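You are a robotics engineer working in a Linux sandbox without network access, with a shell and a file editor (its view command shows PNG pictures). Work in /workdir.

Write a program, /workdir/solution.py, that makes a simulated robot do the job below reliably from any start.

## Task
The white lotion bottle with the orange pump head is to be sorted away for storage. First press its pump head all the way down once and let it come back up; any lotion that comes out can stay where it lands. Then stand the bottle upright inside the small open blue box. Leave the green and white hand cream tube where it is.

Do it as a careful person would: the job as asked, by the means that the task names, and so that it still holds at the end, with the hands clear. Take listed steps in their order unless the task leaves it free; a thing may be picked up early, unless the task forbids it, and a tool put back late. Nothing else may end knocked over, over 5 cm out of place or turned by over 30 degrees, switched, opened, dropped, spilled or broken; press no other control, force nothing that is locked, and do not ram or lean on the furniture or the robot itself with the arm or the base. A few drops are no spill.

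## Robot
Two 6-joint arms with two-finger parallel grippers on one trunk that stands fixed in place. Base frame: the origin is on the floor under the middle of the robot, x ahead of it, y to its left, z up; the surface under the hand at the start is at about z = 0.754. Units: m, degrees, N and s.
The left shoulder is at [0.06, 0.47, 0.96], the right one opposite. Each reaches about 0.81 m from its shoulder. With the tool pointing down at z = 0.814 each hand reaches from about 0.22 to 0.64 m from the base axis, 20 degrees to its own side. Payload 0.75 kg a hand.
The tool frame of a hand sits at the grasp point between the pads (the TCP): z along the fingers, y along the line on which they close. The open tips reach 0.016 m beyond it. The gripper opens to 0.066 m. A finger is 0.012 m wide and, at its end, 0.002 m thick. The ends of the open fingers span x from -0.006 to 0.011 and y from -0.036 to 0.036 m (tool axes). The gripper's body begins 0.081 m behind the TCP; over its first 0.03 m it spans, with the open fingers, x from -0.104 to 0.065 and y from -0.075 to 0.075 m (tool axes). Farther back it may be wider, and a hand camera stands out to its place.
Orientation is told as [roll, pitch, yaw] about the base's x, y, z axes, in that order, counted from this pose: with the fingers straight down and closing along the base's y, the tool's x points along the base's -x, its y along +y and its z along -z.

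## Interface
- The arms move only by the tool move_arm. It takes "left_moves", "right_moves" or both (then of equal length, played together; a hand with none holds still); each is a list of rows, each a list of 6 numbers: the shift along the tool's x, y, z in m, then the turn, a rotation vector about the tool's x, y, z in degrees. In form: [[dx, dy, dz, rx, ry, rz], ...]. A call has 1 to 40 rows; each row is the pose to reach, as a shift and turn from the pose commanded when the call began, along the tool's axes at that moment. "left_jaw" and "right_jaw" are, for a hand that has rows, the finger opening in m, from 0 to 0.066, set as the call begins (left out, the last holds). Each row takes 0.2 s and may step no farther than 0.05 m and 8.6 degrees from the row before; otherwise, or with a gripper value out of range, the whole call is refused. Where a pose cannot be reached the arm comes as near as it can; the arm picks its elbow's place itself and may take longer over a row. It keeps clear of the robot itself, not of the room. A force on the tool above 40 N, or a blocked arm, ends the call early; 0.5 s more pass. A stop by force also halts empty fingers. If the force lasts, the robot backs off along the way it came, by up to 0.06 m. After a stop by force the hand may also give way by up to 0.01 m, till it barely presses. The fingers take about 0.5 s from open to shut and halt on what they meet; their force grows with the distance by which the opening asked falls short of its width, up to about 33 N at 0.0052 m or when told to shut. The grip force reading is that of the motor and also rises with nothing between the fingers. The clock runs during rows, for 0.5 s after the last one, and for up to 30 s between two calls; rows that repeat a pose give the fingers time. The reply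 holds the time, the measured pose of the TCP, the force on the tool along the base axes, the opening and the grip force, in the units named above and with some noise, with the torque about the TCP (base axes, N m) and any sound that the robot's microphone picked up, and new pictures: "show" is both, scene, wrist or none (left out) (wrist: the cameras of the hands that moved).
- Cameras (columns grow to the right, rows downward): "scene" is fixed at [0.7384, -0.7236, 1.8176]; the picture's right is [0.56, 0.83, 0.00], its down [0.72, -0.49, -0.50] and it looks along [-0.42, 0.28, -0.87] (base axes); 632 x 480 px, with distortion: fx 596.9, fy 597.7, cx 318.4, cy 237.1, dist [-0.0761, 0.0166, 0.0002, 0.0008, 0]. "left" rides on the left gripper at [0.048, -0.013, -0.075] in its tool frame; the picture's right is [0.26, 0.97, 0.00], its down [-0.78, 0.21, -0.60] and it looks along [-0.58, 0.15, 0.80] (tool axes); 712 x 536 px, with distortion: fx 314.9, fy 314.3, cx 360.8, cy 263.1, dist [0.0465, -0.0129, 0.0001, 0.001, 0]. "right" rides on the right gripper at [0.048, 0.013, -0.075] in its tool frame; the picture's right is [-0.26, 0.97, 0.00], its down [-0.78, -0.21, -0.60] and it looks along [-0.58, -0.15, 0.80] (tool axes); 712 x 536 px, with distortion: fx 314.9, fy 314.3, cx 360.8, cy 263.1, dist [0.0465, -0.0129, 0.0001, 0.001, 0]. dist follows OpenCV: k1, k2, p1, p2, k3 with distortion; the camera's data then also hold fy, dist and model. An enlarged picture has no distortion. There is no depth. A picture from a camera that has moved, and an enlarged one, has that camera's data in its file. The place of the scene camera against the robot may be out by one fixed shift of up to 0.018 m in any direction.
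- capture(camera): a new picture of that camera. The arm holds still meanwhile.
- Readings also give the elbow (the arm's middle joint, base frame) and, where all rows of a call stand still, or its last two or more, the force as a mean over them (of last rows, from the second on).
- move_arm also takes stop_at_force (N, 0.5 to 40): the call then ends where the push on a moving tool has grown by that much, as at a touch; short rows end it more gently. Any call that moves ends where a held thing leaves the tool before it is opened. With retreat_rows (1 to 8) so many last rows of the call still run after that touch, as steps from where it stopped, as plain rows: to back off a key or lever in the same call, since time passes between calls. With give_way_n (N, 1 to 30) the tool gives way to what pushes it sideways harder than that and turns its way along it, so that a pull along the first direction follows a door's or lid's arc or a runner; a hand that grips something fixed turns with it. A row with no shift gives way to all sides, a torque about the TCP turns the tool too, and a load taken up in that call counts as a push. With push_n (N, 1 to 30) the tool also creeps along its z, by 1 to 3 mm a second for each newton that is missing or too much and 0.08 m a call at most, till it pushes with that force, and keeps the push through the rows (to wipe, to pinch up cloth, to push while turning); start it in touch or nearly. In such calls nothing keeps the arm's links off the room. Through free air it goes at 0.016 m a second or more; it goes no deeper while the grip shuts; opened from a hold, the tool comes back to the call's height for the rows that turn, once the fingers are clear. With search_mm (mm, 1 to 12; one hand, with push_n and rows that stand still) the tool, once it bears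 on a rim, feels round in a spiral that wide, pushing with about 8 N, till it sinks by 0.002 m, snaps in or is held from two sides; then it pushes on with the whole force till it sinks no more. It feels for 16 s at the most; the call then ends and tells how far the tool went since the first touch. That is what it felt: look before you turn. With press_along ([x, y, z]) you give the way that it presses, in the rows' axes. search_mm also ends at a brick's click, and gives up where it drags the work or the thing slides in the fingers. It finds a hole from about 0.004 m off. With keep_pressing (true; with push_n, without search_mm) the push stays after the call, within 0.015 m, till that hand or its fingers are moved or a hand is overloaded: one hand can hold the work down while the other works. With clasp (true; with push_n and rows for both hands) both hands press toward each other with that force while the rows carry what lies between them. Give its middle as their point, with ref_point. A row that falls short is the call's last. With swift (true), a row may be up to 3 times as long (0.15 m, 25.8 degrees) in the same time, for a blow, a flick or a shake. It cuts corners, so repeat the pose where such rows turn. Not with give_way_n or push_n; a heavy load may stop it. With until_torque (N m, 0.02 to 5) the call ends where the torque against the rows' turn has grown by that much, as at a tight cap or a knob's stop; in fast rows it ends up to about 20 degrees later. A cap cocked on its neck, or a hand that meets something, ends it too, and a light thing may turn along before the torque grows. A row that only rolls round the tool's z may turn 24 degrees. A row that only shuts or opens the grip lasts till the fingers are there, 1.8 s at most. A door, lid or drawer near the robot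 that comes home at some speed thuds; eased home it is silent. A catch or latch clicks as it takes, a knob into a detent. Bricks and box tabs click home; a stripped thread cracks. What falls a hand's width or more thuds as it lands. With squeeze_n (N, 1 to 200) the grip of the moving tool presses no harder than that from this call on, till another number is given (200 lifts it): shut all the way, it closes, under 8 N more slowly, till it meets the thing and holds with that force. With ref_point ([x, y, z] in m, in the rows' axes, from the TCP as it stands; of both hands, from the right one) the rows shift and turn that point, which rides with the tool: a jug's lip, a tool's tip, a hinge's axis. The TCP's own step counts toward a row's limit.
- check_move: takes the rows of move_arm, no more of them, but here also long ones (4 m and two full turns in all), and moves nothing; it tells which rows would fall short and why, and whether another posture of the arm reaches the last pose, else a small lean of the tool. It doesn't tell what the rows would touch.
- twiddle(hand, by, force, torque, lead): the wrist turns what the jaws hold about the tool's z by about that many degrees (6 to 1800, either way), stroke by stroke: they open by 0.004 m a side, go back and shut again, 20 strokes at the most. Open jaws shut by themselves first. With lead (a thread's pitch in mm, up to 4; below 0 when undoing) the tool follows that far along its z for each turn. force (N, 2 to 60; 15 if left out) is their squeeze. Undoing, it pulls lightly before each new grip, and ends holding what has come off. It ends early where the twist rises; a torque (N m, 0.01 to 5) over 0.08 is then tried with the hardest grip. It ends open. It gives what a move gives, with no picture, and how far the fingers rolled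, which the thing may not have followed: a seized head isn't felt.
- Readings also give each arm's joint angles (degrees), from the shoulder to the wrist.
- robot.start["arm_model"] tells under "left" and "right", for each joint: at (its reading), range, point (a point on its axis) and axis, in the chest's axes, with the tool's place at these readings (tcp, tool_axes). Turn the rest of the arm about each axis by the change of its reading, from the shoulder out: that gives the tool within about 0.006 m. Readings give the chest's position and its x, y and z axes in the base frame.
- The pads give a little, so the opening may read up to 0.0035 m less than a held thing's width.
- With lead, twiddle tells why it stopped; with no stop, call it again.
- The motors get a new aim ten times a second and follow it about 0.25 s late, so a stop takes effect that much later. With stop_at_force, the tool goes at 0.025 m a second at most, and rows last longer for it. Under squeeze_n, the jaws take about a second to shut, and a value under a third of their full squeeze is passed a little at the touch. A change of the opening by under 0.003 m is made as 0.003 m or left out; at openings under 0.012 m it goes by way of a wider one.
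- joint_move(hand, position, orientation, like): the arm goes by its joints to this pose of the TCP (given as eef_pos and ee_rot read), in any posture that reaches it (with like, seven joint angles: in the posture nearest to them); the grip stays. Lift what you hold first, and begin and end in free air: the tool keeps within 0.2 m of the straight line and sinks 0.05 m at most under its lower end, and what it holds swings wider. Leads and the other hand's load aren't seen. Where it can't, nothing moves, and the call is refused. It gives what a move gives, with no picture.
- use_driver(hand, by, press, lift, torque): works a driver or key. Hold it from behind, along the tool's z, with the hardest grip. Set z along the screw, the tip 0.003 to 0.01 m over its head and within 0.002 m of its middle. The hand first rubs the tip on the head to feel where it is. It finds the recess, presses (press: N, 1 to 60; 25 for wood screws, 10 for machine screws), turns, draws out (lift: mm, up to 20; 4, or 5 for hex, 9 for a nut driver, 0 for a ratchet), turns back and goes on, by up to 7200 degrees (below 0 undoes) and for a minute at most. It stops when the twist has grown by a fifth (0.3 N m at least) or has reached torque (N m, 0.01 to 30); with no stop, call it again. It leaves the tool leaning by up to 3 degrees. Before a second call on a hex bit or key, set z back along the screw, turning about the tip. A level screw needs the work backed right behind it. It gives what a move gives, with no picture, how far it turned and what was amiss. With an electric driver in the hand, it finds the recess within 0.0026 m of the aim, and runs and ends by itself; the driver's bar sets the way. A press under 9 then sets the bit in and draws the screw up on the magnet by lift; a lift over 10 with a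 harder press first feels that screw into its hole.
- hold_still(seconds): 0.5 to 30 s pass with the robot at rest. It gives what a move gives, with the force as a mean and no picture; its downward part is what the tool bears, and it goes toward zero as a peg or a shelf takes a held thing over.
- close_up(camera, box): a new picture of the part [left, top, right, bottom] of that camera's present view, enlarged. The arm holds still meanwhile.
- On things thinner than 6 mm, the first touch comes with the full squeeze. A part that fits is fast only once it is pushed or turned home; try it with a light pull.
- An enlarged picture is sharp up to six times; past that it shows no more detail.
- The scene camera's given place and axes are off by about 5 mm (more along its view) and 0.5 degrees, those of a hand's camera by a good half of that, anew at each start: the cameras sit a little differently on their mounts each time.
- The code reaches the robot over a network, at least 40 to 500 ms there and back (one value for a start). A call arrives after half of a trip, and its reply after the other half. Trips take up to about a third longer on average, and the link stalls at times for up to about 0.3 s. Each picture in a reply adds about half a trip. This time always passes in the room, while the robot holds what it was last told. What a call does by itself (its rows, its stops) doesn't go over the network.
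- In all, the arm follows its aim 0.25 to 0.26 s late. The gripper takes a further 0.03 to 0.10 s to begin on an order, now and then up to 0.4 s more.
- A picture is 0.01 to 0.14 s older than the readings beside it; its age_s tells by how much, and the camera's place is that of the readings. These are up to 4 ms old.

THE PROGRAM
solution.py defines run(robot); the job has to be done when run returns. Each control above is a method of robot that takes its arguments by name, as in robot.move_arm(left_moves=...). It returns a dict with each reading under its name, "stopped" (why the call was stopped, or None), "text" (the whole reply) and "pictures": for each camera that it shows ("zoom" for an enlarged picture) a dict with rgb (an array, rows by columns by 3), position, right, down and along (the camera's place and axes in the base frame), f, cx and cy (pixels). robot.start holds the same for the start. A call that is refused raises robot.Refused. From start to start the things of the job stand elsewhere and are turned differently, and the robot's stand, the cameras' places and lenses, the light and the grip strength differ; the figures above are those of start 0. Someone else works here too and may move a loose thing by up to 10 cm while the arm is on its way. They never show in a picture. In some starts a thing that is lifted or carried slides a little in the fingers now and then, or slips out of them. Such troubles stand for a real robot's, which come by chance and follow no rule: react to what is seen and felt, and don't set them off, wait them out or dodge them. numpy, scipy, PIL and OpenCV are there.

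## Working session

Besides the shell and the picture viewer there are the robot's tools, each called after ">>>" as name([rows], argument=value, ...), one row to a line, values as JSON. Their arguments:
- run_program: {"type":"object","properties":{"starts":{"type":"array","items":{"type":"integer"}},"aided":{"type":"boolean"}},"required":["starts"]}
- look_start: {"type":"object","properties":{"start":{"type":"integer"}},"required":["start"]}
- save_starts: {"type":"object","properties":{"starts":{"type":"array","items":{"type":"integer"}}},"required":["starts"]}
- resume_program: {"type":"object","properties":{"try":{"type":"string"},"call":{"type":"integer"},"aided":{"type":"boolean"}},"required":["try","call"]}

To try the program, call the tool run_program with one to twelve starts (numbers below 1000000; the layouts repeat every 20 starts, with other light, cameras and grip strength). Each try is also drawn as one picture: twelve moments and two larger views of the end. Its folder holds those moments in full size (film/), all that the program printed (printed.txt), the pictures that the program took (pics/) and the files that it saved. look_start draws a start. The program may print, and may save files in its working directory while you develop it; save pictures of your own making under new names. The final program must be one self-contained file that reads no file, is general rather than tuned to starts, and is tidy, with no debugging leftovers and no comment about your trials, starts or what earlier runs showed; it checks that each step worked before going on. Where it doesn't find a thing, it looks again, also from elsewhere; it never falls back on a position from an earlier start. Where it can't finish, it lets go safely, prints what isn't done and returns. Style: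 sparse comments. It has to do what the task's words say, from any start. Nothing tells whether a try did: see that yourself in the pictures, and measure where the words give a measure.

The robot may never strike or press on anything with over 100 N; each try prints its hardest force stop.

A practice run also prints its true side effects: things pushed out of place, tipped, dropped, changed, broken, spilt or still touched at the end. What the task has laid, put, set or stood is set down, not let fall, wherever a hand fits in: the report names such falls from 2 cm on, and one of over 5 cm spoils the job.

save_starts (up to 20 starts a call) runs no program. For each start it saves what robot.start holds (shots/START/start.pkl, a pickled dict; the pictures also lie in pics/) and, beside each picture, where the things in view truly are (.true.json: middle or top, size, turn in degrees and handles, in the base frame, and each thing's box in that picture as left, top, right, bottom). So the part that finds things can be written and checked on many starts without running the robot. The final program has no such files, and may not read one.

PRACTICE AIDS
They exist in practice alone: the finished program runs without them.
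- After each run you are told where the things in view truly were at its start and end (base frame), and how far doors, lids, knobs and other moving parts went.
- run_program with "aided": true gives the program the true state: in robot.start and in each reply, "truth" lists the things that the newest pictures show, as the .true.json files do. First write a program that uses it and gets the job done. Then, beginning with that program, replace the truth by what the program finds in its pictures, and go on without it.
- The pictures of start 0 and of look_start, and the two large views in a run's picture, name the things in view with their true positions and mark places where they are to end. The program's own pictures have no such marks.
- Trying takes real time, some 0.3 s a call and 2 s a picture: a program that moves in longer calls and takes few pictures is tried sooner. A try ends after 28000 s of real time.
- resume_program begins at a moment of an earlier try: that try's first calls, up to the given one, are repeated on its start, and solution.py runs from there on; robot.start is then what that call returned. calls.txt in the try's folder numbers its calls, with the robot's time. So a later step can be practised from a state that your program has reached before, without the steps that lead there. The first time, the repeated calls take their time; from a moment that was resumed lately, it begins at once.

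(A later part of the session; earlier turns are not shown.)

```bash
cd /workdir; python3 -c "
import json,pickle,numpy as np
for i in range(20):
    t={}
    for c in ['scene','right','left']:
        for x in json.load(open(f'shots/{i}/pics/000_{c}.true.json'))['things']: t[x['name']]=x
    s=pickle.load(open(f'shots/{i}/start.pkl','rb'))
    p=t.pop('body lotion pump bottle pump');b=t.pop('body lotion pump bottle');x=t.pop('card box');u=t.pop('hand cream tube',{})
    print(i,p['handles'][0],p['shut_open'][1],b['size'],b['yaw'],b['foot_top_z'][0],'box',x['top'],x['size'],x['yaw'],'tube',u.get('centre'),u.get('yaw'),[(k,v.get('centre',v.get('top'))) for k,v in t.items()])
for i in range(20):
    s=pickle.load(open(f'shots/{i}/start.pkl','rb'))
    print(i,s['right_eef_pos'],s['left_eef_pos'],s['pictures']['scene']['position'],s['pictures']['scene']['f'],s['pictures']['right']['f'],s['pictures']['scene']['rgb'].shape,s['pictures']['right']['rgb'].shape,s['pictures']['right']['model'],s['pictures']['scene']['model'])
"
```

```text
0 [0.495, -0.426, 0.959] 0.013 [0.072, 0.072, 0.177] -169.0 0.754 box [0.347, -0.655, 0.758] [0.104, 0.104] 174.0 tube [0.453, -0.199, 0.824] -92.0 []
1 [0.359, 0.048, 0.951] 0.013 [0.072, 0.072, 0.177] 128.0 0.746 box [0.549, 0.0, 0.75] [0.104, 0.104] -25.0 tube [0.305, 0.154, 0.816] -51.0 []
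2 [0.449, 0.137, 0.95] 0.013 [0.072, 0.072, 0.177] 134.0 0.745 box [0.548, -0.131, 0.749] [0.104, 0.104] -77.0 tube [0.311, 0.255, 0.815] -51.0 [('gift box', [0.548, -0.131, 0.771])]
3 [0.415, 0.089, 0.957] 0.013 [0.072, 0.072, 0.177] -65.0 0.752 box [0.577, 0.01, 0.756] [0.104, 0.104] -128.0 tube None None [('clear tape', [0.268, 0.721, 0.761]), ('white plastic pouch', [0.221, 0.768, 0.759])]
4 [0.478, 0.183, 0.955] 0.013 [0.072, 0.072, 0.177] 24.0 0.75 box [0.486, -0.056, 0.754] [0.104, 0.104] -102.0 tube [0.321, 0.26, 0.82] -44.0 [('gift box', [0.486, -0.056, 0.776])]
5 [0.434, 0.081, 0.956] 0.013 [0.072, 0.072, 0.177] 97.0 0.751 box [0.576, -0.207, 0.755] [0.104, 0.104] -141.0 tube [0.283, 0.06, 0.821] -47.0 []
6 [0.395, 0.115, 0.956] 0.013 [0.072, 0.072, 0.177] 40.0 0.751 box [0.495, -0.061, 0.755] [0.104, 0.104] -11.0 tube [0.27, 0.118, 0.821] -45.0 [('gift box', [0.495, -0.061, 0.777])]
7 [0.47, -0.672, 0.963] 0.013 [0.072, 0.072, 0.177] 0.0 0.758 box [0.259, -0.87, 0.762] [0.104, 0.104] 108.0 tube None None []
8 [0.589, -0.462, 0.964] 0.013 [0.072, 0.072, 0.177] -169.0 0.759 box [0.439, -0.735, 0.763] [0.104, 0.104] 83.0 tube None None []
9 [0.456, 0.204, 0.956] 0.013 [0.072, 0.072, 0.177] 5.0 0.751 box [0.463, -0.057, 0.755] [0.104, 0.104] 87.0 tube [0.311, 0.217, 0.821] -46.0 [('gift box', [0.463, -0.057, 0.777])]
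10 [0.441, -0.005, 0.957] 0.013 [0.072, 0.072, 0.177] 122.0 0.752 box [0.566, -0.087, 0.756] [0.104, 0.104] -49.0 tube [0.275, 0.088, 0.822] -51.0 []
11 [0.534, 0.079, 0.952] 0.013 [0.072, 0.072, 0.177] -93.0 0.747 box [0.587, -0.143, 0.751] [0.104, 0.104] 22.0 tube [0.402, 0.128, 0.817] -48.0 []
12 [0.426, 0.232, 0.945] 0.013 [0.072, 0.072, 0.177] 169.0 0.74 box [0.468, -0.115, 0.744] [0.104, 0.104] -44.0 tube [0.283, 0.289, 0.81] -50.0 [('gift box', [0.468, -0.115, 0.766])]
13 [0.501, 0.101, 0.961] 0.013 [0.072, 0.072, 0.177] -12.0 0.756 box [0.483, -0.072, 0.76] [0.104, 0.104] -64.0 tube [0.296, 0.156, 0.826] -45.0 [('gift box', [0.483, -0.072, 0.782])]
14 [0.566, 0.211, 0.96] 0.013 [0.072, 0.072, 0.177] -56.0 0.755 box [0.591, -0.112, 0.759] [0.104, 0.104] 101.0 tube None None [('white plastic pouch', [0.256, 0.602, 0.761]), ('clear tape', [0.299, 0.551, 0.764])]
15 [0.37, -0.213, 0.963] 0.013 [0.072, 0.072, 0.177] 35.0 0.758 box [0.284, -0.492, 0.762] [0.104, 0.104] 25.0 tube None None [('gift box', [0.284, -0.492, 0.784]), ('white plastic pouch', [0.597, 0.273, 0.764])]
16 [0.475, -0.013, 0.951] 0.013 [0.072, 0.072, 0.177] 10.0 0.746 box [0.621, -0.194, 0.75] [0.104, 0.104] 102.0 tube [0.314, 0.111, 0.816] -45.0 []
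17 [0.416, 0.272, 0.953] 0.013 [0.072, 0.072, 0.177] -170.0 0.748 box [0.399, 0.102, 0.752] [0.104, 0.104] -118.0 tube [0.232, 0.336, 0.818] -44.0 [('clear tape', [0.253, 0.586, 0.757])]
18 [0.43, 0.181, 0.958] 0.013 [0.072, 0.072, 0.177] 50.0 0.753 box [0.609, -0.038, 0.757] [0.104, 0.104] 139.0 tube [0.428, 0.312, 0.823] -46.0 []
19 [0.329, 0.275, 0.957] 0.013 [0.072, 0.072, 0.177] 64.0 0.752 box [0.603, 0.391, 0.756] [0.104, 0.104] -169.0 tube [0.115, 0.373, 0.829] 8.0 [('binder clip', [0.564, 0.58, 1.15]), ('binder clip jaw', [0.571, 0.58, 1.158]), ('glue stick', [0.648, 0.57, 1.19]), ('bandage roll', [0.55, 0.71, 1.165]), ('muscle gel tube', [0.639, 0.649, 1.198])]
0 [0.3273, -0.3985, 1.1387] [0.3963, 0.4705, 1.135] [ 0.7384 -0.7236  1.8176] 596.9 314.9 (480, 632, 3) (536, 712, 3) radial radial
1 [0.2665, -0.1147, 1.1067] [0.2686, 0.1109, 1.106] [0.508  0.6214 1.4944] 596.9 314.9 (480, 632, 3) (536, 712, 3) radial radial
2 [0.2822, -0.0682, 1.106] [0.2975, 0.193, 1.1485] [0.825  0.3272 1.5772] 596.9 314.9 (480, 632, 3) (536, 712, 3) radial radial
3 [0.28, -0.0769, 1.1121] [0.2931, 0.752, 1.1033] [0.2368 0.9411 1.6432] 596.9 314.9 (480, 632, 3) (536, 712, 3) radial radial
4 [0.2808, -0.0752, 1.111] [0.2976, 0.1924, 1.1115] [0.9701 0.1532 1.4817] 501.2 314.9 (480, 632, 3) (536, 712, 3) radial radial
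5 [0.2602, -0.1283, 1.1115] [0.2697, 0.1072, 1.1116] [0.7133 0.5644 1.4131] 596.9 314.9 (480, 632, 3) (536, 712, 3) radial radial
6 [0.2717, -0.1018, 1.112] [0.3111, 0.1706, 1.1433] [ 0.8737 -0.0017  1.5916] 452.8 314.9 (480, 632, 3) (536, 712, 3) radial radial
7 [0.3506, -0.4774, 1.1592] [0.3005, 0.4704, 1.1571] [ 1.2042 -0.1934  2.2448] 510.7 314.9 (480, 632, 3) (536, 712, 3) radial radial
8 [0.2659, -0.3873, 1.1652] [0.3002, 0.4705, 1.161] [ 0.7902 -0.9628  1.7224] 373.3 314.9 (480, 632, 3) (536, 712, 3) radial radial
9 [0.284, -0.0625, 1.1111] [0.3111, 0.2799, 1.1606] [0.889  0.3224 1.495 ] 545.7 314.9 (480, 632, 3) (536, 712, 3) radial radial
10 [0.2619, -0.1247, 1.113] [0.2724, 0.099, 1.1135] [0.9892 0.0758 1.5077] 457.4 314.9 (480, 632, 3) (536, 712, 3) radial radial
11 [0.2776, -0.0848, 1.1071] [0.3096, 0.1728, 1.108] [0.3495 0.6326 1.4266] 596.9 314.9 (480, 632, 3) (536, 712, 3) radial radial
12 [0.2833, -0.0639, 1.0995] [0.3104, 0.2811, 1.1778] [0.7247 0.3794 1.5777] 596.9 314.9 (480, 632, 3) (536, 712, 3) radial radial
13 [0.28, -0.0777, 1.1161] [0.2983, 0.1923, 1.1444] [0.7667 0.3015 1.5959] 596.9 314.9 (480, 632, 3) (536, 712, 3) radial radial
14 [0.2861, -0.0496, 1.1149] [0.2758, 0.757, 1.1118] [-0.16    0.6796  1.6914] 536.8 314.9 (480, 632, 3) (536, 712, 3) radial radial
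15 [0.3219, -0.4876, 1.12] [0.3965, 0.4696, 1.1157] [ 0.8927 -0.2436  1.767 ] 451.8 314.9 (480, 632, 3) (536, 712, 3) radial radial
16 [0.3108, -0.1707, 1.1069] [0.2773, 0.0865, 1.1067] [0.8931 0.0794 1.6519] 501.8 314.9 (480, 632, 3) (536, 712, 3) radial radial
17 [0.3005, -0.4696, 1.1574] [0.3294, 0.3878, 1.1104] [-0.3775  0.313   1.9709] 596.9 314.9 (480, 632, 3) (536, 712, 3) radial radial
18 [0.2829, -0.0656, 1.1128] [0.2943, 0.1974, 1.1147] [0.3698 0.5811 1.5861] 596.9 314.9 (480, 632, 3) (536, 712, 3) radial radial
19 [0.3, -0.4691, 1.1582] [0.2771, 0.3811, 1.2068] [-0.5346  0.2258  1.9351] 596.9 314.9 (480, 632, 3) (536, 712, 3) radial radial
```

```bash
cd /workdir; cat > solution.py <<'EOF'
import numpy as np
def run(robot):
    s = robot.start
    print(s.get('truth'))
    print([m for m in dir(robot) if not m.startswith('_')])
    tr = s['truth']
    p = s['pictures']['scene']
    def proj(x):
        d = np.array(x)-p['position']
        return p['cx']+p['f']*(d@p['right'])/(d@p['along']), p['cy']+p['f']*(d@p['down'])/(d@p['along'])
    th = tr if isinstance(tr, list) else tr['things']
    for t in th:
        if t['name'] == 'body lotion pump bottle':
            u, v = proj(np.array(t['centre'])+[0,0,0.015])
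            r = robot.close_up(camera='scene', box=[int(u-90), int(v-85), int(u+90), min(480,int(v+85))])
            print({a:(b if a!='rgb' else b.shape) for a,b in r['pictures']['zoom'].items()})
            print(r['text'])
            u, v = proj(np.array(t['centre'])+[0,0,0.085])
            r = robot.close_up(camera='scene', box=[int(u-52), int(v-40), int(u+52), int(v+40)])
        if t['name'] == 'card box':
            u, v = proj(np.array(t['top'])+[0,0,0.02])
            r = robot.close_up(camera='scene', box=[int(u-70), int(v-53), int(u+70), int(v+53)])
    r = robot.check_move(right_moves=[[-0.17,0.2,0.1,0,0,0],[-0.5,0.2,0.1,0,0,0]])
    print(r)
EOF
```

```text
(no output)
```

>>> run_program(starts=[1], aided=true)

```text
start 1: the program ran to its end; ended at 0 s after 4 calls; force stops 0; side effects: none; picture: runs/002_start1/film.png
truly, at the start (base frame, m): body lotion pump bottle pump middle [0.365, 0.04, 0.944], slid to -0.0 (shut 0.0, open 0.013); body lotion pump bottle middle [0.359, 0.048, 0.834], turned 128.0 degrees; card box top [0.549, 0.0, 0.75], turned -25.0 degrees; hand cream tube middle [0.305, 0.154, 0.816], turned -51.0 degrees
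truly, at the end (base frame, m): body lotion pump bottle pump middle [0.365, 0.04, 0.944], slid to -0.0 (shut 0.0, open 0.013); body lotion pump bottle middle [0.359, 0.048, 0.834], turned 128.0 degrees; card box top [0.549, 0.0, 0.75], turned -25.0 degrees; hand cream tube middle [0.305, 0.154, 0.816], turned -51.0 degrees
truly, parts that move: body lotion pump bottle pump slides from 0 (shut) to 13 (open) mm: -0 at the start, -0 to -0 on the way, -0 at the end
[{'name': 'body lotion pump bottle pump', 'centre': [0.365, 0.04, 0.944], 'handles': [[0.359, 0.048, 0.951]], 'moves': 'slides', 'axis': [0.0, 0.0, -1.0], 'now': -0.0, 'shut_open': [0.0, 0.013]}, {'name': 'body lotion pump bottle', 'centre': [0.359, 0.048, 0.834], 'size': [0.072, 0.072, 0.177], 'yaw': 128.0, 'tilt': 0, 'foot_top_z': [0.746, 0.923]}, {'name': 'card box', 'top': [0.549, 0.0, 0.75], 'size': [0.104, 0.104], 'yaw': -25.0}, {'name': 'hand cream tube', 'centre': [0.305, 0.154, 0.816], 'size': [0.062, 0.04, 0.14], 'yaw': -51.0, 'tilt': 0, 'foot_top_z': [0.746, 0.886]}]
['Refused', 'start']
{'position': array([0.508 , 0.6214, 1.4944]), 'right': array([-0.9727,  0.2322,  0.    ]), 'down': array([ 0.1404,  0.588 , -0.7966]), 'along': array([-0.1849, -0.7748, -0.6046]), 'f': 1665.2, 'cx': 294.7, 'cy': -63.9, 'age_s': 0.025, 'rgb': (479, 632, 3)}
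2.79 times; it has an f, cx and cy of its own
{'stopped': None, 'text': 'right hand would fall short: row 1, 2 (row 1: the arm is stretched; short by 0.16 m and 0.0 degrees; no clear posture reaches the last pose from here)', 'right hand would fall short': 'row 1, 2 (row 1: the arm is stretched; short by 0.16 m and 0.0 degrees; no clear posture reaches the last pose from here)', 'truth': [{'name': 'body lotion pump bottle pump', 'centre': [0.365, 0.04, 0.944], 'handles': [[0.359, 0.048, 0.951]], 'moves': 'slides', 'axis': [0.0, 0.0, -1.0], 'now': -0.0, 'shut_open': [0.0, 0.013]}, {'name': 'body lotion pump bottle', 'centre': [0.359, 0.048, 0.834], 'size': [0.072, 0.072, 0.177], 'yaw': 128.0, 'tilt': 0, 'foot_top_z': [0.746, 0.923]}, {'name': 'card box', 'top': [0.549, 0.0, 0.75], 'size': [0.104, 0.104], 'yaw': -25.0}, {'name': 'hand cream tube', 'centre': [0.305, 0.154, 0.816], 'size': [0.062, 0.04, 0.14], 'yaw': -51.0, 'tilt': 0, 'foot_top_z': [0.746, 0.886]}], 'pictures': {}}
```

```bash
cd /workdir; ls -R runs | head -50; cat runs/002_start1/calls.txt; python3 -c "
import cv2,glob,numpy as np
f=sorted(glob.glob('runs/002_start1/pics/*zoom*.png'));print(f)
ims=[cv2.imread(x) for x in f]; print([i.shape for i in ims])
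cv2.imwrite('v/a.png',np.hstack([cv2.resize(i,(632,480)) for i in ims]))"
```

```text
runs:
002_start1

runs/002_start1:
calls.txt
film
film.png
pics
printed.txt
solution.py

runs/002_start1/film:
00_0s.png
01_0s.png
02_0s.png
03_0s.png
04_0s.png
05_0s.png
06_0s.png
07_0s.png
08_0s.png
09_0s.png
10_0s.png
11_0s.png

runs/002_start1/pics:
000_left.json
000_left.png
000_right.json
000_right.png
000_scene.json
000_scene.png
001_zoom.json
001_zoom.png
002_zoom.json
002_zoom.png
003_zoom.json
003_zoom.png
1 0.1 s close_up
2 0.1 s close_up
3 0.2 s close_up
4 0.3 s check_move
['runs/002_start1/pics/001_zoom.png', 'runs/002_start1/pics/002_zoom.png', 'runs/002_start1/pics/003_zoom.png']
[(479, 632, 3), (479, 632, 3), (479, 632, 3)]
```

View /workdir/v/a.png

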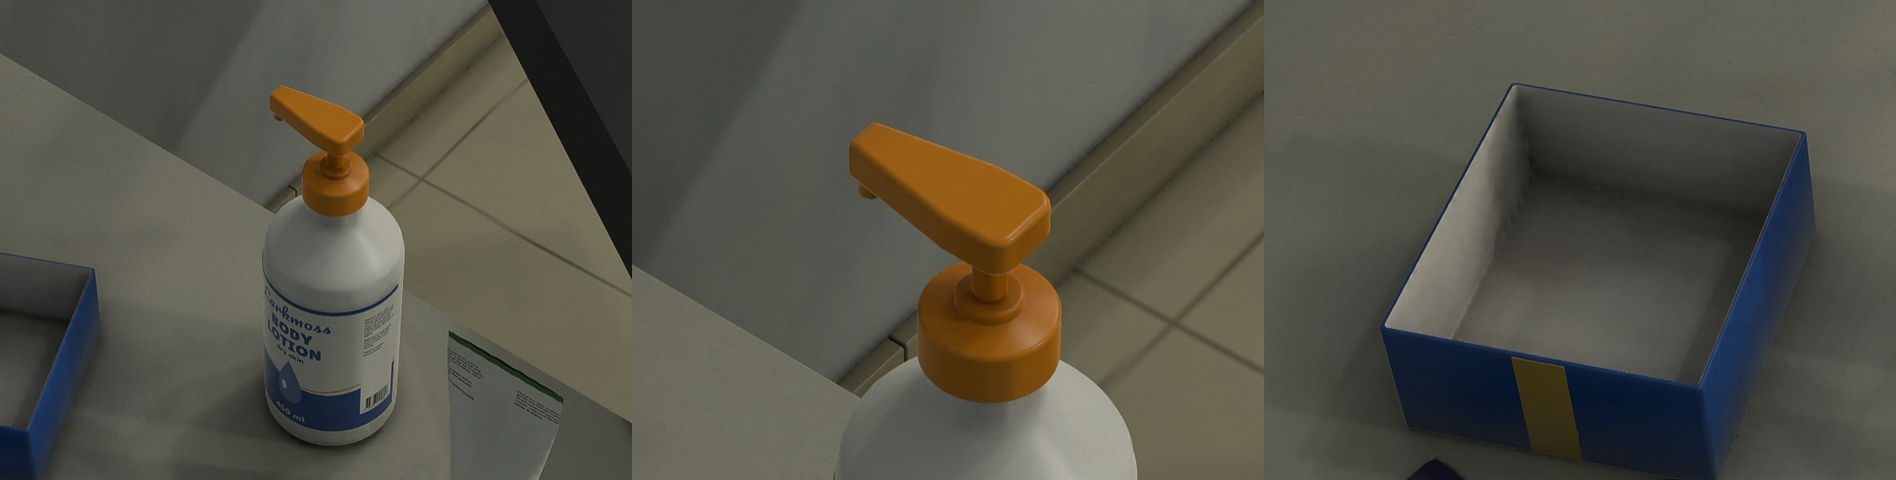

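```bash
cd /workdir; mkdir -p dev; cat > dev/explib.py <<'EOF'
import numpy as np, pickle
from scipy.spatial.transform import Rotation as Rot
np.set_printoptions(precision=4, suppress=True, linewidth=200)
R0 = np.diag([-1., 1., -1.])
SH = {'left': np.array([0.06, 0.47, 0.96]), 'right': np.array([0.06, -0.47, 0.96])}
def tool_R(az, tilt, roll=0):
    return Rot.from_euler('z', az, degrees=True).as_matrix() @ Rot.from_euler('y', -tilt, degrees=True).as_matrix() @ R0 @ Rot.from_euler('z', roll, degrees=True).as_matrix()
class X:
    def __init__(s, robot):
        s.r = robot; s.last = dict(robot.start); s.log = [('start', robot.start)]
    def call(s, name, tag='', **k):
        r = getattr(s.r, name)(**k)
        s.last.update({a: b for a, b in r.items() if a != 'pictures'})
        s.log.append((tag or name, r))
        if r.get('stopped'): print('STOPPED', r['stopped'])
        return r
    def pose(s, h):
        return np.array(s.last[h+'_eef_pos']), Rot.from_euler('xyz', s.last[h+'_ee_rot'], degrees=True).as_matrix() @ R0
    def truth(s, n):
        for t in s.last['truth']:
            if t['name'].endswith(n): return t
    def go(s, h, p, R=None, step=0.03, astep=7, hold=0, tag='', **k):
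        p0, R_0 = s.pose(h)
        R = R_0 if R is None else R
        d = R_0.T @ (np.array(p)-p0); w = Rot.from_matrix(R_0.T @ R).as_rotvec(degrees=True)
        n = int(max(1, np.ceil(np.linalg.norm(d)/step), np.ceil(np.linalg.norm(w)/astep)))
        rows = [list(map(float, np.r_[d, w]*(i+1)/n)) for i in range(n)]
        rows += [rows[-1]]*hold
        if 'jaw' in k: k[h+'_jaw'] = k.pop('jaw')
        return s.call('move_arm', tag, **{h+'_moves': rows}, **k)
    def by(s, h, d, **k):
        return s.go(h, s.pose(h)[0]+d, **k)
    def show(s, h, msg=''):
        l = s.last; b = s.truth('bottle'); p = s.truth('pump')
        print(msg, 't', l['t'], l[h+'_eef_pos'], l[h+'_ee_rot'], 'F', l[h+'_ft_force'], 'w', l[h+'_grip_width'], l[h+'_finger_force'], '|', p and p['handles'][0], p and p['now'], b and b['centre'], b and b['tilt'])
    def zoom(s, cam, x, rad, tag=''):
        if cam == 'scene': p = s.r.start['pictures']['scene']
        else:
            p = dict(s.r.start['pictures'][cam]); st = s.r.start
            p0 = np.array(st[cam+'_eef_pos']); Ra = Rot.from_euler('xyz', st[cam+'_ee_rot'], degrees=True).as_matrix() @ R0
            p1, Rb = s.pose(cam); D = Rb @ Ra.T
            p['position'] = p1+D@(p['position']-p0)
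            for a in ('right', 'down', 'along'): p[a] = D@p[a]
        d = np.array(x)-p['position']; z = d@p['along']
        u, v = p['cx']+p['f']*(d@p['right'])/z, p['cy']+p['f']*(d@p['down'])/z
        H, W = p['rgb'].shape[:2]; b = min(H/2, rad*p['f']/z); a = b*W/H
        u = np.clip(u, a, W-a); v = np.clip(v, b, H-b)
        return s.call('close_up', tag, camera=cam, box=[int(u-a), int(v-b), int(u+a), int(v+b)])
    def save(s):
        pickle.dump(s.log, open('log.pkl', 'wb'))
EOF
cat > dev/e1.py <<'EOF'
def run(robot):
    x = X(robot); h = 'right'
    pu = x.truth('pump'); top = np.array(pu['handles'][0]); box = np.array(x.truth('card box')['top'])
    az = x.truth('bottle')['yaw']+180
    az = (az+90) % 180-90
    R = tool_R(az, 0)
    for k in range(2):
        r = x.go(h, top+[0, 0, 0.06], R, **({'show': 'wrist'} if k else {})); x.show(h, 'above')
    print(r['text'])
    for k in range(3):
        x.go(h, top+[0, 0, 0.03], R, jaw=0, **({'show': 'wrist'} if k == 2 else {})); x.show(h, 'near')
    x.zoom('scene', top, 0.06)
    for k in range(14):
        x.by(h, [0, 0, -0.004], hold=2); x.show(h, 'press')
        if x.last[h+'_ft_force'][2] > 32: break
    x.zoom('scene', top, 0.06)
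    x.call('capture', camera=h)
    x.by(h, [0, 0, 0.07], step=0.01); x.show(h, 'up')
    top = np.array(x.truth('pump')['handles'][0])
    x.go(h, top+[0, 0, 0.03], R, jaw=0.066, hold=3); x.show(h, 'open')
    for k in range(2):
        x.go(h, top+[0, 0, -0.036], R, step=0.015, **({'show': 'wrist'} if k else {})); x.show(h, 'down')
    x.by(h, [0, 0, 0], jaw=0, hold=3, show='wrist'); x.show(h, 'shut')
    x.zoom('scene', top-[0, 0, 0.03], 0.06)
    x.by(h, [0, 0, 0.08], step=0.015, show='wrist'); x.show(h, 'lift')
    for k in range(2):
        x.go(h, box+[0, 0, 0.165+0.07], tool_R(az-30, 0), step=0.02, **({'show': 'both'} if k else {})); x.show(h, 'over')
    for k in range(9):
        x.by(h, [0, 0, -0.01], hold=2); x.show(h, 'lower')
    x.by(h, [0, 0, 0], jaw=0.066, hold=3, show='wrist'); x.show(h, 'open')
    x.by(h, [0, 0, 0.12], step=0.015, show='both'); x.show(h, 'away')
    x.save()
EOF
cat dev/explib.py dev/e1.py > solution.py
```

```text
(no output)
```

>>> run_program(starts=[0], aided=true)

```text
start 0: the program ran to its end; ended at 52 s after 40 calls; force stops 0; side effects: none; picture: runs/003_start0/film.png
truly, at the start (base frame, m): body lotion pump bottle pump middle [0.505, -0.424, 0.953], slid to -0.0 (shut 0.0, open 0.013); body lotion pump bottle middle [0.495, -0.426, 0.843], turned -169.0 degrees; card box top [0.347, -0.655, 0.758], turned 174.0 degrees; hand cream tube middle [0.453, -0.199, 0.824], turned -92.0 degrees
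truly, at the end (base frame, m): body lotion pump bottle pump middle [0.365, -0.667, 0.957], slid to -0.0 (shut 0.0, open 0.013); body lotion pump bottle middle [0.356, -0.663, 0.847], turned 160.0 degrees; gift box middle [0.347, -0.655, 0.781], turned 174.0 degrees; binder clip middle [0.629, -0.733, 1.152], turned -12.0 degrees; binder clip jaw middle [0.628, -0.74, 1.161], turned to -0.0 degrees (shut 0.0, open 40.0)
truly, parts that move: body lotion pump bottle pump slides from 0 (shut) to 13 (open) mm: -0 at the start, -0 to 13 on the way, -0 at the end; binder clip jaw turns from 0 (shut) to 40 (open) degrees: -0 at the start, -0 to -0 on the way, -0 at the end
25, 0.959] -0.0 [0.495, -0.425, 0.843] 0
down t 26.8 [0.4935, -0.4242, 0.9304] [0.1, -0.9, 11.0] F [1.2, 0.5, 5.7] w 0.0658 0.1 | [0.495, -0.425, 0.959] -0.0 [0.495, -0.425, 0.843] 0
down t 27.7 [0.4937, -0.4254, 0.9185] [-0.1, 0.5, 11.1] F [-15.0, -1.4, -1.5] w 0.0658 0.1 | [0.495, -0.425, 0.959] -0.0 [0.495, -0.425, 0.843] 0
shut t 29.4 [0.4938, -0.4253, 0.9181] [0.1, 0.5, 11.2] F [-4.4, -0.9, 1.6] w 0.0315 32.8 | [0.495, -0.424, 0.96] -0.0 [0.495, -0.425, 0.843] 0
lift t 31.5 [0.4943, -0.4259, 0.9754] [0.1, 3.1, 11.3] F [1.3, 0.7, -12.4] w 0.0315 33.2 | [0.497, -0.424, 1.017] -0.0 [0.492, -0.425, 0.901] 3
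over t 35.0 [0.346, -0.6522, 0.9971] [2.0, -0.7, -19.4] F [13.5, -8.7, -4.1] w 0.0315 33.3 | [0.349, -0.655, 1.038] -0.0 [0.354, -0.653, 0.922] 2
over t 35.9 [0.3447, -0.6562, 0.9958] [0.5, -0.7, -18.9] F [7.9, -8.0, 0.2] w 0.0315 33.2 | [0.348, -0.657, 1.037] -0.0 [0.352, -0.658, 0.92] 2
lower t 37.3 [0.3448, -0.6555, 0.9894] [0.2, -1.0, -19.1] F [5.9, -3.5, 1.4] w 0.0315 32.6 | [0.348, -0.656, 1.03] -0.0 [0.352, -0.658, 0.914] 2
lower t 38.5 [0.345, -0.6557, 0.9834] [0.1, -1.5, -19.1] F [1.3, -3.0, 2.1] w 0.0315 32.4 | [0.348, -0.657, 1.024] -0.0 [0.353, -0.659, 0.908] 3
lower t 39.8 [0.3468, -0.6562, 0.9743] [0.0, -1.7, -19.0] F [0.4, -1.4, 3.0] w 0.0315 33.1 | [0.35, -0.657, 1.015] -0.0 [0.354, -0.66, 0.899] 3
lower t 41.0 [0.3475, -0.6566, 0.9633] [0.0, -1.8, -19.1] F [-0.1, -1.6, 2.2] w 0.0315 33.1 | [0.35, -0.657, 1.004] -0.0 [0.355, -0.66, 0.888] 3
lower t 42.2 [0.3478, -0.657, 0.9527] [0.0, -1.7, -19.1] F [0.3, -1.1, 2.7] w 0.0315 33.1 | [0.351, -0.658, 0.994] -0.0 [0.355, -0.661, 0.877] 3
lower t 43.5 [0.3467, -0.6565, 0.9428] [0.0, -1.7, -19.1] F [0.7, -2.0, 2.8] w 0.0315 32.9 | [0.35, -0.657, 0.984] -0.0 [0.354, -0.661, 0.867] 3
lower t 44.7 [0.3465, -0.6562, 0.9334] [0.0, -1.8, -19.1] F [1.2, -0.1, 2.4] w 0.0315 33.7 | [0.349, -0.657, 0.974] -0.0 [0.354, -0.661, 0.858] 3
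lower t 46.0 [0.3458, -0.6557, 0.9239] [0.0, -1.7, -19.2] F [1.3, -1.0, 4.2] w 0.0315 32.4 | [0.349, -0.657, 0.964] -0.0 [0.353, -0.66, 0.848] 3
lower t 47.2 [0.3511, -0.6581, 0.9226] [-0.2, -3.5, -19.3] F [7.3, -5.5, 18.0] w 0.0315 32.5 | [0.355, -0.66, 0.964] -0.0 [0.355, -0.662, 0.847] 1
open t 48.9 [0.3472, -0.6565, 0.9162] [-0.3, -2.3, -19.0] F [0.3, -2.1, 5.3] w 0.066 0.0 | [0.356, -0.663, 0.963] -0.0 [0.356, -0.663, 0.847] 0
away t 51.4 [0.3472, -0.6558, 1.021] [0.2, -0.3, -18.7] F [0.9, -1.0, -8.2] w 0.066 0.0 | [0.356, -0.663, 0.963] -0.0 [0.356, -0.663, 0.847] 0
```

```bash
cd /workdir; head -42 runs/003_start0/printed.txt; ls runs/003_start0 runs/003_start0/pics; cat > dev/mont.py <<'EOF'
import sys,cv2,numpy as np
def mont(files,out,cols=3,w=632,h=476):
    ims=[]
    for f in files:
        im=cv2.imread(f) if isinstance(f,str) else f
        im=cv2.resize(im,(w,h),interpolation=cv2.INTER_AREA)
        if isinstance(f,str): cv2.putText(im,'/'.join(f.split('/')[-3::2]),(4,16),0,0.5,(0,255,255),1)
        ims.append(im)
    while len(ims)%cols: ims.append(ims[0]*0)
    cv2.imwrite(out,np.vstack([np.hstack(ims[i:i+cols]) for i in range(0,len(ims),cols)]))
if __name__=='__main__':
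    c=int(sys.argv[1]); w=int(sys.argv[2]); mont(sys.argv[3:],'v/a.png',c,w,w*3//4)
EOF
python3 dev/mont.py 3 600 $(ls runs/003_start0/pics/*.png | grep -v 000_)
```

```text
above t 2.0 [0.492, -0.425, 1.0226] [0.1, 0.3, 11.0] F [-15.5, -1.4, -4.3] w 0.066 0.0 | [0.495, -0.426, 0.959] -0.0 [0.495, -0.426, 0.843] 0
above t 2.9 [0.4962, -0.4254, 1.0184] [0.1, 0.1, 11.0] F [-15.9, -1.0, -4.8] w 0.066 0.1 | [0.495, -0.426, 0.959] -0.0 [0.495, -0.426, 0.843] 0
t: 2.9
left_eef_pos: [0.3964, 0.4704, 1.135]
left_ee_rot: [0.0, 0.7, -0.1]
left_ft_force: [6.4, 0.3, 6.3]
left_wrist_torque: [0.03, 0.35, 0.03]
left_grip_width: 0.066
left_finger_force: 0.1
left_joint angles: [-0.1, -2.2, 0.0, 78.2, 0.0, 104.8, -0.2]
left_elbow: [0.108, 0.47, 1.2619]
right_eef_pos: [0.4962, -0.4254, 1.0184]
right_ee_rot: [0.1, 0.1, 11.0]
right_ft_force: [-15.9, -1.0, -4.8]
right_wrist_torque: [-0.17, 0.37, -0.03]
right_grip_width: 0.066
right_finger_force: 0.1
right_joint angles: [5.8, 15.9, 0.0, 76.8, 0.1, 87.5, -5.3]
right_elbow: [0.1989, -0.456, 1.232]
right joints allow a turn about the tool's z of: [180.0, -170.0]
chest position: [-0.0001, 0.0, 0.9599]
chest axes: [[1.0, 0.0, 0.0], [0.0, 1.0, 0.0], [0.0, 0.0, 1.0]]
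near t 4.3 [0.497, -0.4272, 0.9912] [0.0, -0.7, 11.0] F [3.4, 1.0, 6.7] w 0.0 25.7 | [0.495, -0.426, 0.959] -0.0 [0.495, -0.426, 0.843] 0
near t 5.2 [0.496, -0.4274, 0.9895] [0.0, -0.4, 11.0] F [0.8, -0.4, 4.5] w 0.0 25.1 | [0.495, -0.426, 0.959] -0.0 [0.495, -0.426, 0.843] 0
near t 6.1 [0.4956, -0.4256, 0.9863] [-0.2, 0.2, 11.0] F [-6.3, -2.2, 0.1] w 0.0 25.4 | [0.495, -0.426, 0.959] -0.0 [0.495, -0.426, 0.843] 0
press t 7.6 [0.4948, -0.4256, 0.9835] [-0.2, 0.4, 11.0] F [2.4, -1.2, 5.6] w 0.0 25.8 | [0.495, -0.426, 0.959] -0.0 [0.495, -0.426, 0.843] 0
press t 8.8 [0.4938, -0.4253, 0.979] [-0.2, 0.4, 11.0] F [2.0, -0.7, 7.0] w 0.0 25.1 | [0.495, -0.426, 0.959] -0.0 [0.495, -0.426, 0.843] 0
press t 10.1 [0.4948, -0.4252, 0.9756] [-0.2, 0.4, 11.0] F [3.2, -0.2, 5.8] w 0.0 26.0 | [0.495, -0.426, 0.959] -0.0 [0.495, -0.426, 0.843] 0
press t 11.3 [0.4947, -0.4251, 0.9735] [-0.2, 0.3, 11.0] F [2.7, -0.7, 7.1] w 0.0 25.2 | [0.495, -0.426, 0.958] 0.0014 [0.495, -0.426, 0.843] 0
press t 12.6 [0.495, -0.4249, 0.9703] [-0.3, 0.1, 11.0] F [6.4, -0.7, 12.7] w 0.0 25.2 | [0.495, -0.426, 0.955] 0.0044 [0.495, -0.426, 0.843] 0
press t 13.8 [0.4952, -0.4251, 0.9693] [-0.3, -0.1, 11.0] F [3.8, -1.7, 14.2] w 0.0 25.7 | [0.496, -0.425, 0.954] 0.0056 [0.495, -0.426, 0.843] 0
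press t 15.1 [0.4955, -0.4249, 0.9668] [-0.3, -0.3, 11.0] F [5.0, -0.3, 16.1] w 0.0 24.9 | [0.496, -0.425, 0.952] 0.0076 [0.495, -0.425, 0.843] 0
press t 16.3 [0.4962, -0.4247, 0.9649] [-0.1, -0.7, 11.0] F [6.6, 0.3, 19.7] w 0.0 24.9 | [0.497, -0.425, 0.95] 0.0099 [0.496, -0.425, 0.843] 1
press t 17.6 [0.4965, -0.4246, 0.9629] [-0.1, -1.0, 11.0] F [8.2, 0.8, 23.4] w 0.0 25.9 | [0.497, -0.425, 0.948] 0.0121 [0.496, -0.425, 0.843] 1
press t 18.8 [0.4975, -0.424, 0.9618] [-0.1, -1.4, 11.0] F [8.2, 2.2, 26.6] w 0.0 25.4 | [0.498, -0.424, 0.947] 0.013 [0.496, -0.425, 0.843] 1
press t 20.0 [0.4984, -0.424, 0.9622] [0.0, -1.8, 10.9] F [9.3, 0.6, 28.9] w 0.0 25.2 | [0.499, -0.424, 0.947] 0.013 [0.497, -0.425, 0.844] 1
press t 21.3 [0.4992, -0.4235, 0.9622] [0.0, -2.5, 10.9] F [10.7, 0.0, 34.1] w 0.0 25.3 | [0.5, -0.424, 0.947] 0.013 [0.497, -0.425, 0.844] 2
up t 23.8 [0.4975, -0.4244, 1.0044] [0.1, 0.9, 11.0] F [-15.3, -2.3, -6.0] w 0.0 24.8 | [0.495, -0.425, 0.959] -0.0 [0.495, -0.425, 0.843] 0
open t 25.2 [0.497, -0.4247, 0.987] [-0.2, 0.4, 11.0] F [10.3, -0.8, 4.3] w 0.0658 0.1 | [0.495, -0.425, 0.959] -0.0 [0.495, -0.425, 0.843] 0
down t 26.8 [0.4935, -0.4242, 0.9304] [0.1, -0.9, 11.0] F [1.2, 0.5, 5.7] w 0.0658 0.1 | [0.495, -0.425, 0.959] -0.0 [0.495, -0.425, 0.843] 0
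down t 27.7 [0.4937, -0.4254, 0.9185] [-0.1, 0.5, 11.1] F [-15.0, -1.4, -1.5] w 0.0658 0.1 | [0.495, -0.425, 0.959] -0.0 [0.495, -0.425, 0.843] 0
shut t 29.4 [0.4938, -0.4253, 0.9181] [0.1, 0.5, 11.2] F [-4.4, -0.9, 1.6] w 0.0315 32.8 | [0.495, -0.424, 0.96] -0.0 [0.495, -0.425, 0.843] 0
runs/003_start0:
calls.txt
film
film.png
log.pkl
pics
printed.txt
solution.py

runs/003_start0/pics:
000_left.json
000_left.png
000_right.json
000_right.png
000_scene.json
000_scene.png
002_right.json
002_right.png
006_right.json
006_right.png
007_zoom.json
007_zoom.png
022_zoom.json
022_zoom.png
023_right.json
023_right.png
028_right.json
028_right.png
029_right.json
029_right.png
031_zoom.json
031_zoom.png
032_right.json
032_right.png
035_right.json
035_right.png
035_scene.json
035_scene.png
047_right.json
047_right.png
048_right.json
048_right.png
048_scene.json
048_scene.png
```

View /workdir/v/a.png

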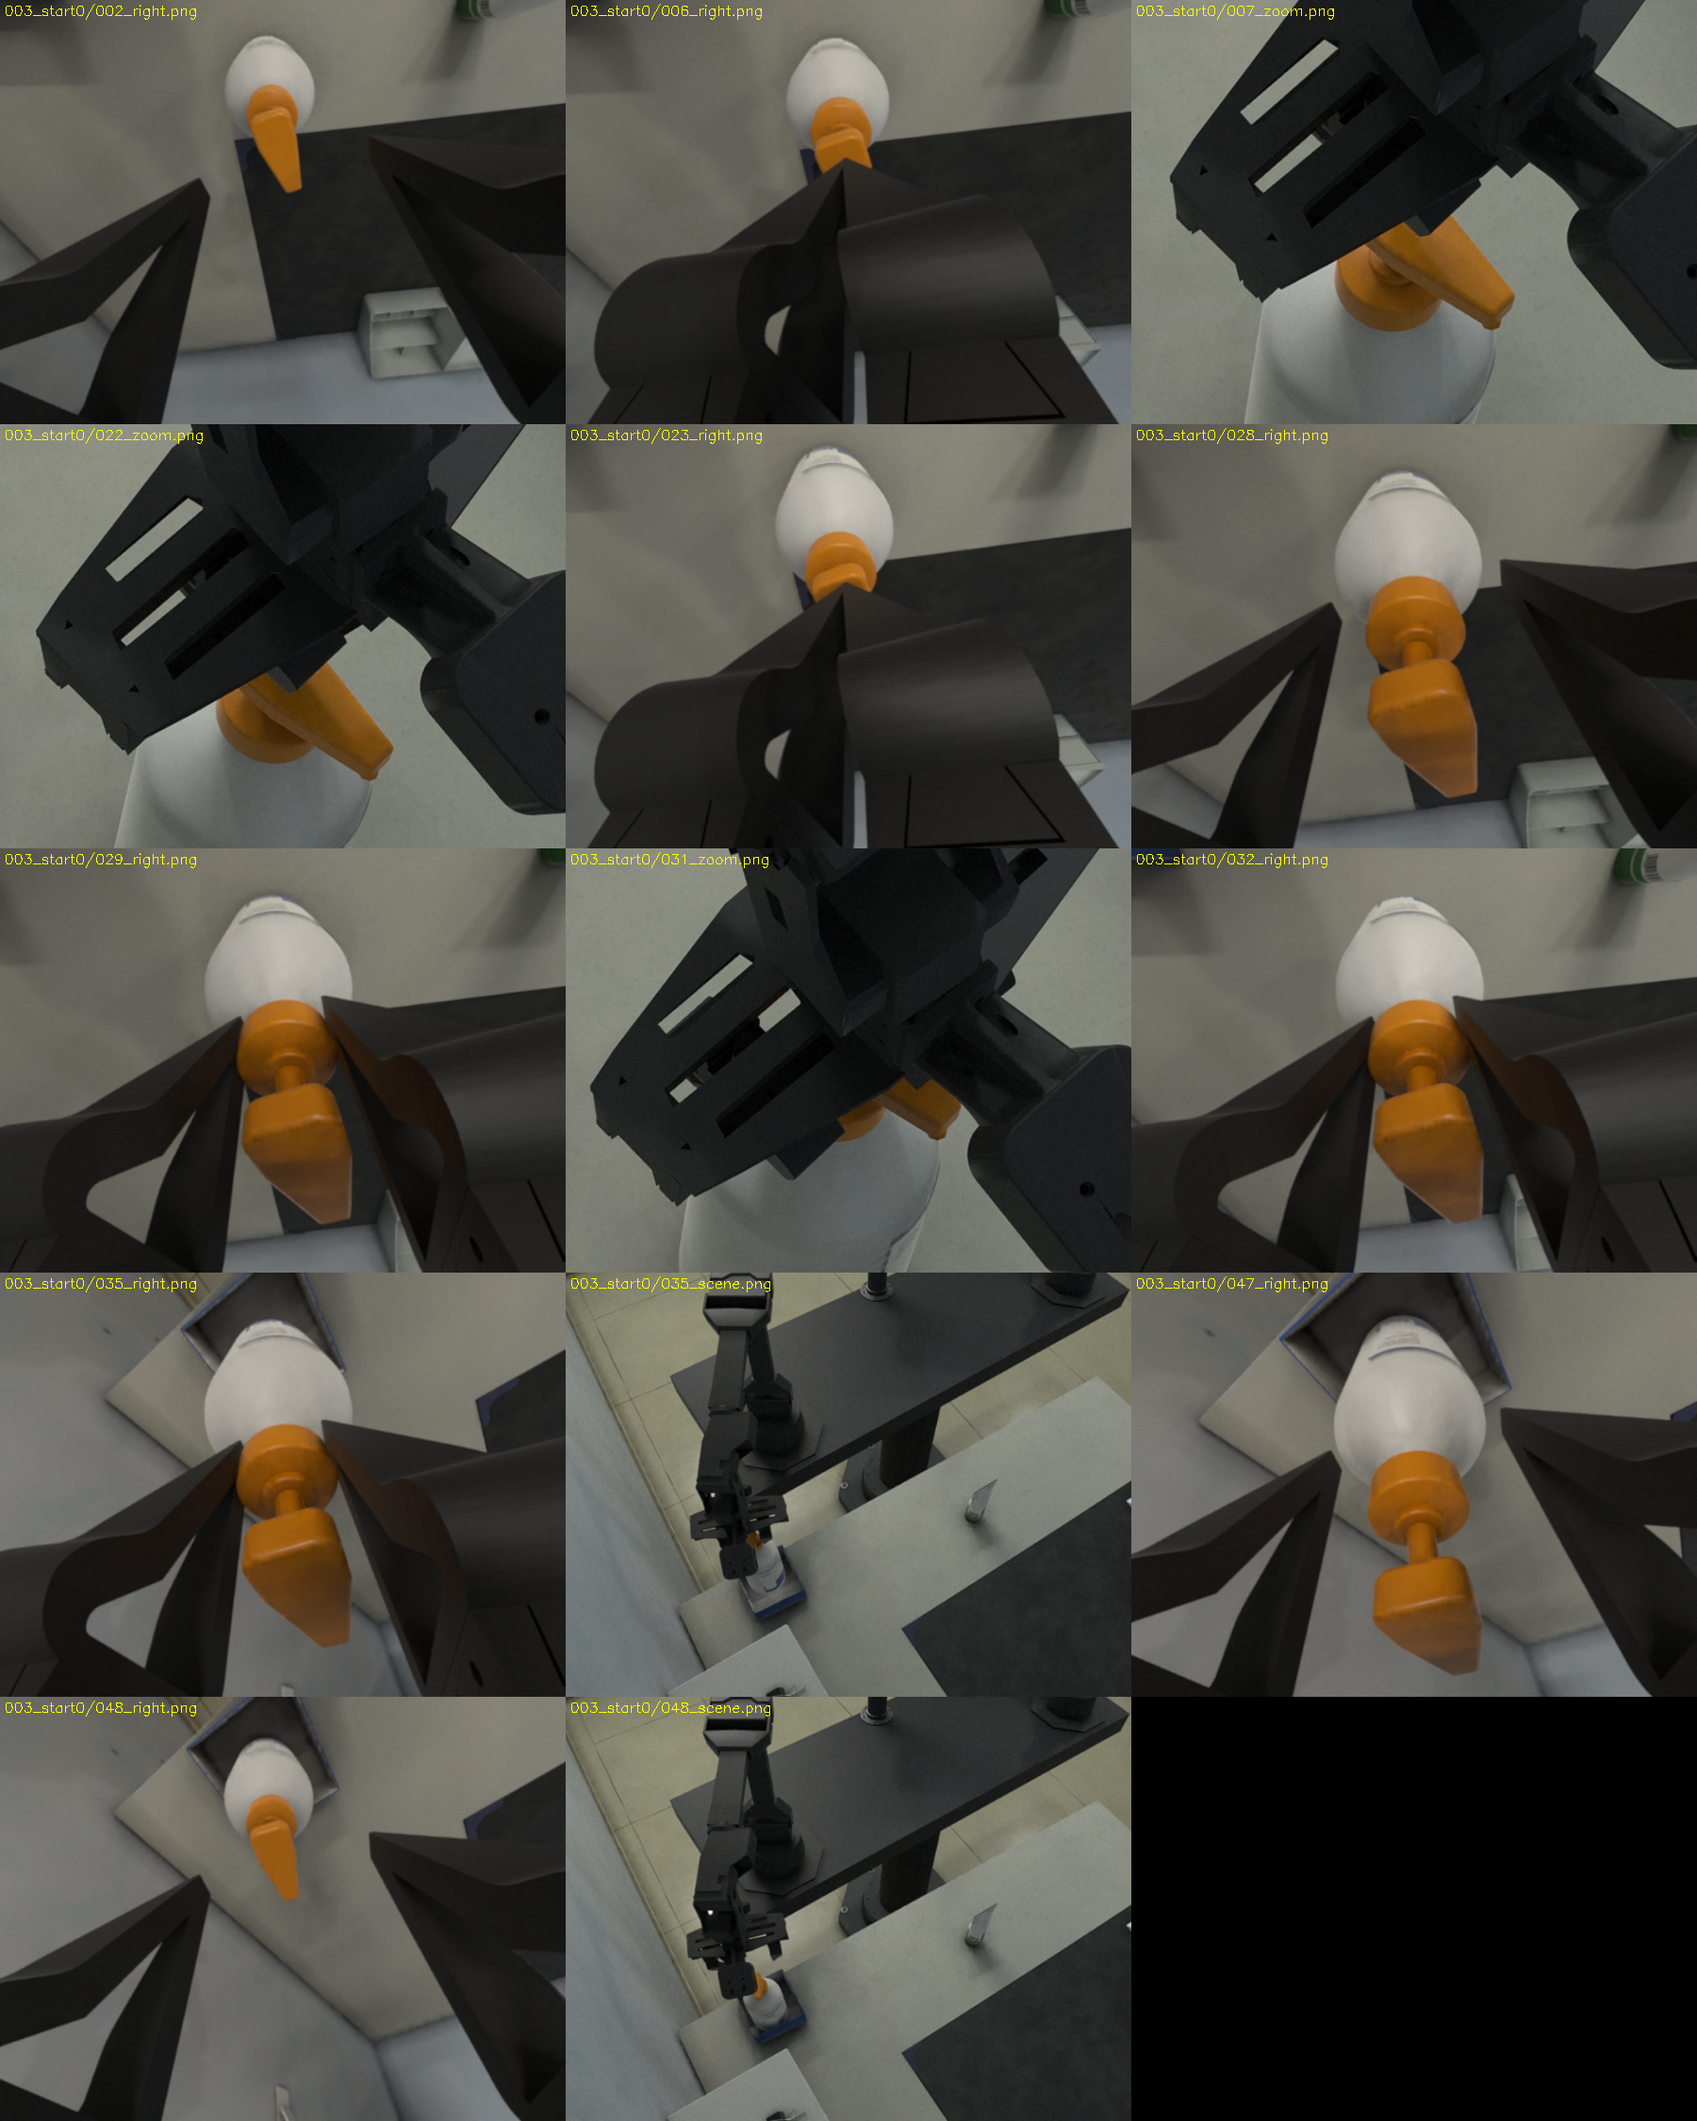

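```bash
cd /workdir; cat > dev/e2.py <<'EOF'
def run(robot):
    x = X(robot); h = 'left'
    top = np.array(x.truth('pump')['handles'][0]); box = np.array(x.truth('card box')['top'])
    x.zoom('scene', top-[0, 0, 0.1], 0.125, 'bottle')
    x.zoom('scene', top-[0, 0, 0.03], 0.05, 'head')
    x.zoom('scene', box+[0, 0, 0.02], 0.09, 'box')
    d = top-SH[h]; az = np.degrees(np.arctan2(d[1], d[0]))
    c = robot.start['pictures']['scene']['position']
    for tilt, back, up in ((30, 0.03, 0.05), (60, 0.07, 0.04), (80, 0.09, 0.035)):
        R = tool_R(az, tilt); u = np.array([np.cos(np.radians(az)), np.sin(np.radians(az)), 0])
        for k in range(2):
            x.go(h, top-u*back+[0, 0, up], R, hold=2, **({'show': 'wrist'} if k else {})); x.show(h, 'view')
    p = x.pose(h)[0]
    x.zoom('scene', p-x.pose(h)[1][:, 2]*0.07, 0.13, 'hand')
    x.save()
EOF
cat dev/explib.py dev/e2.py > solution.py
```

```text
(no output)
```

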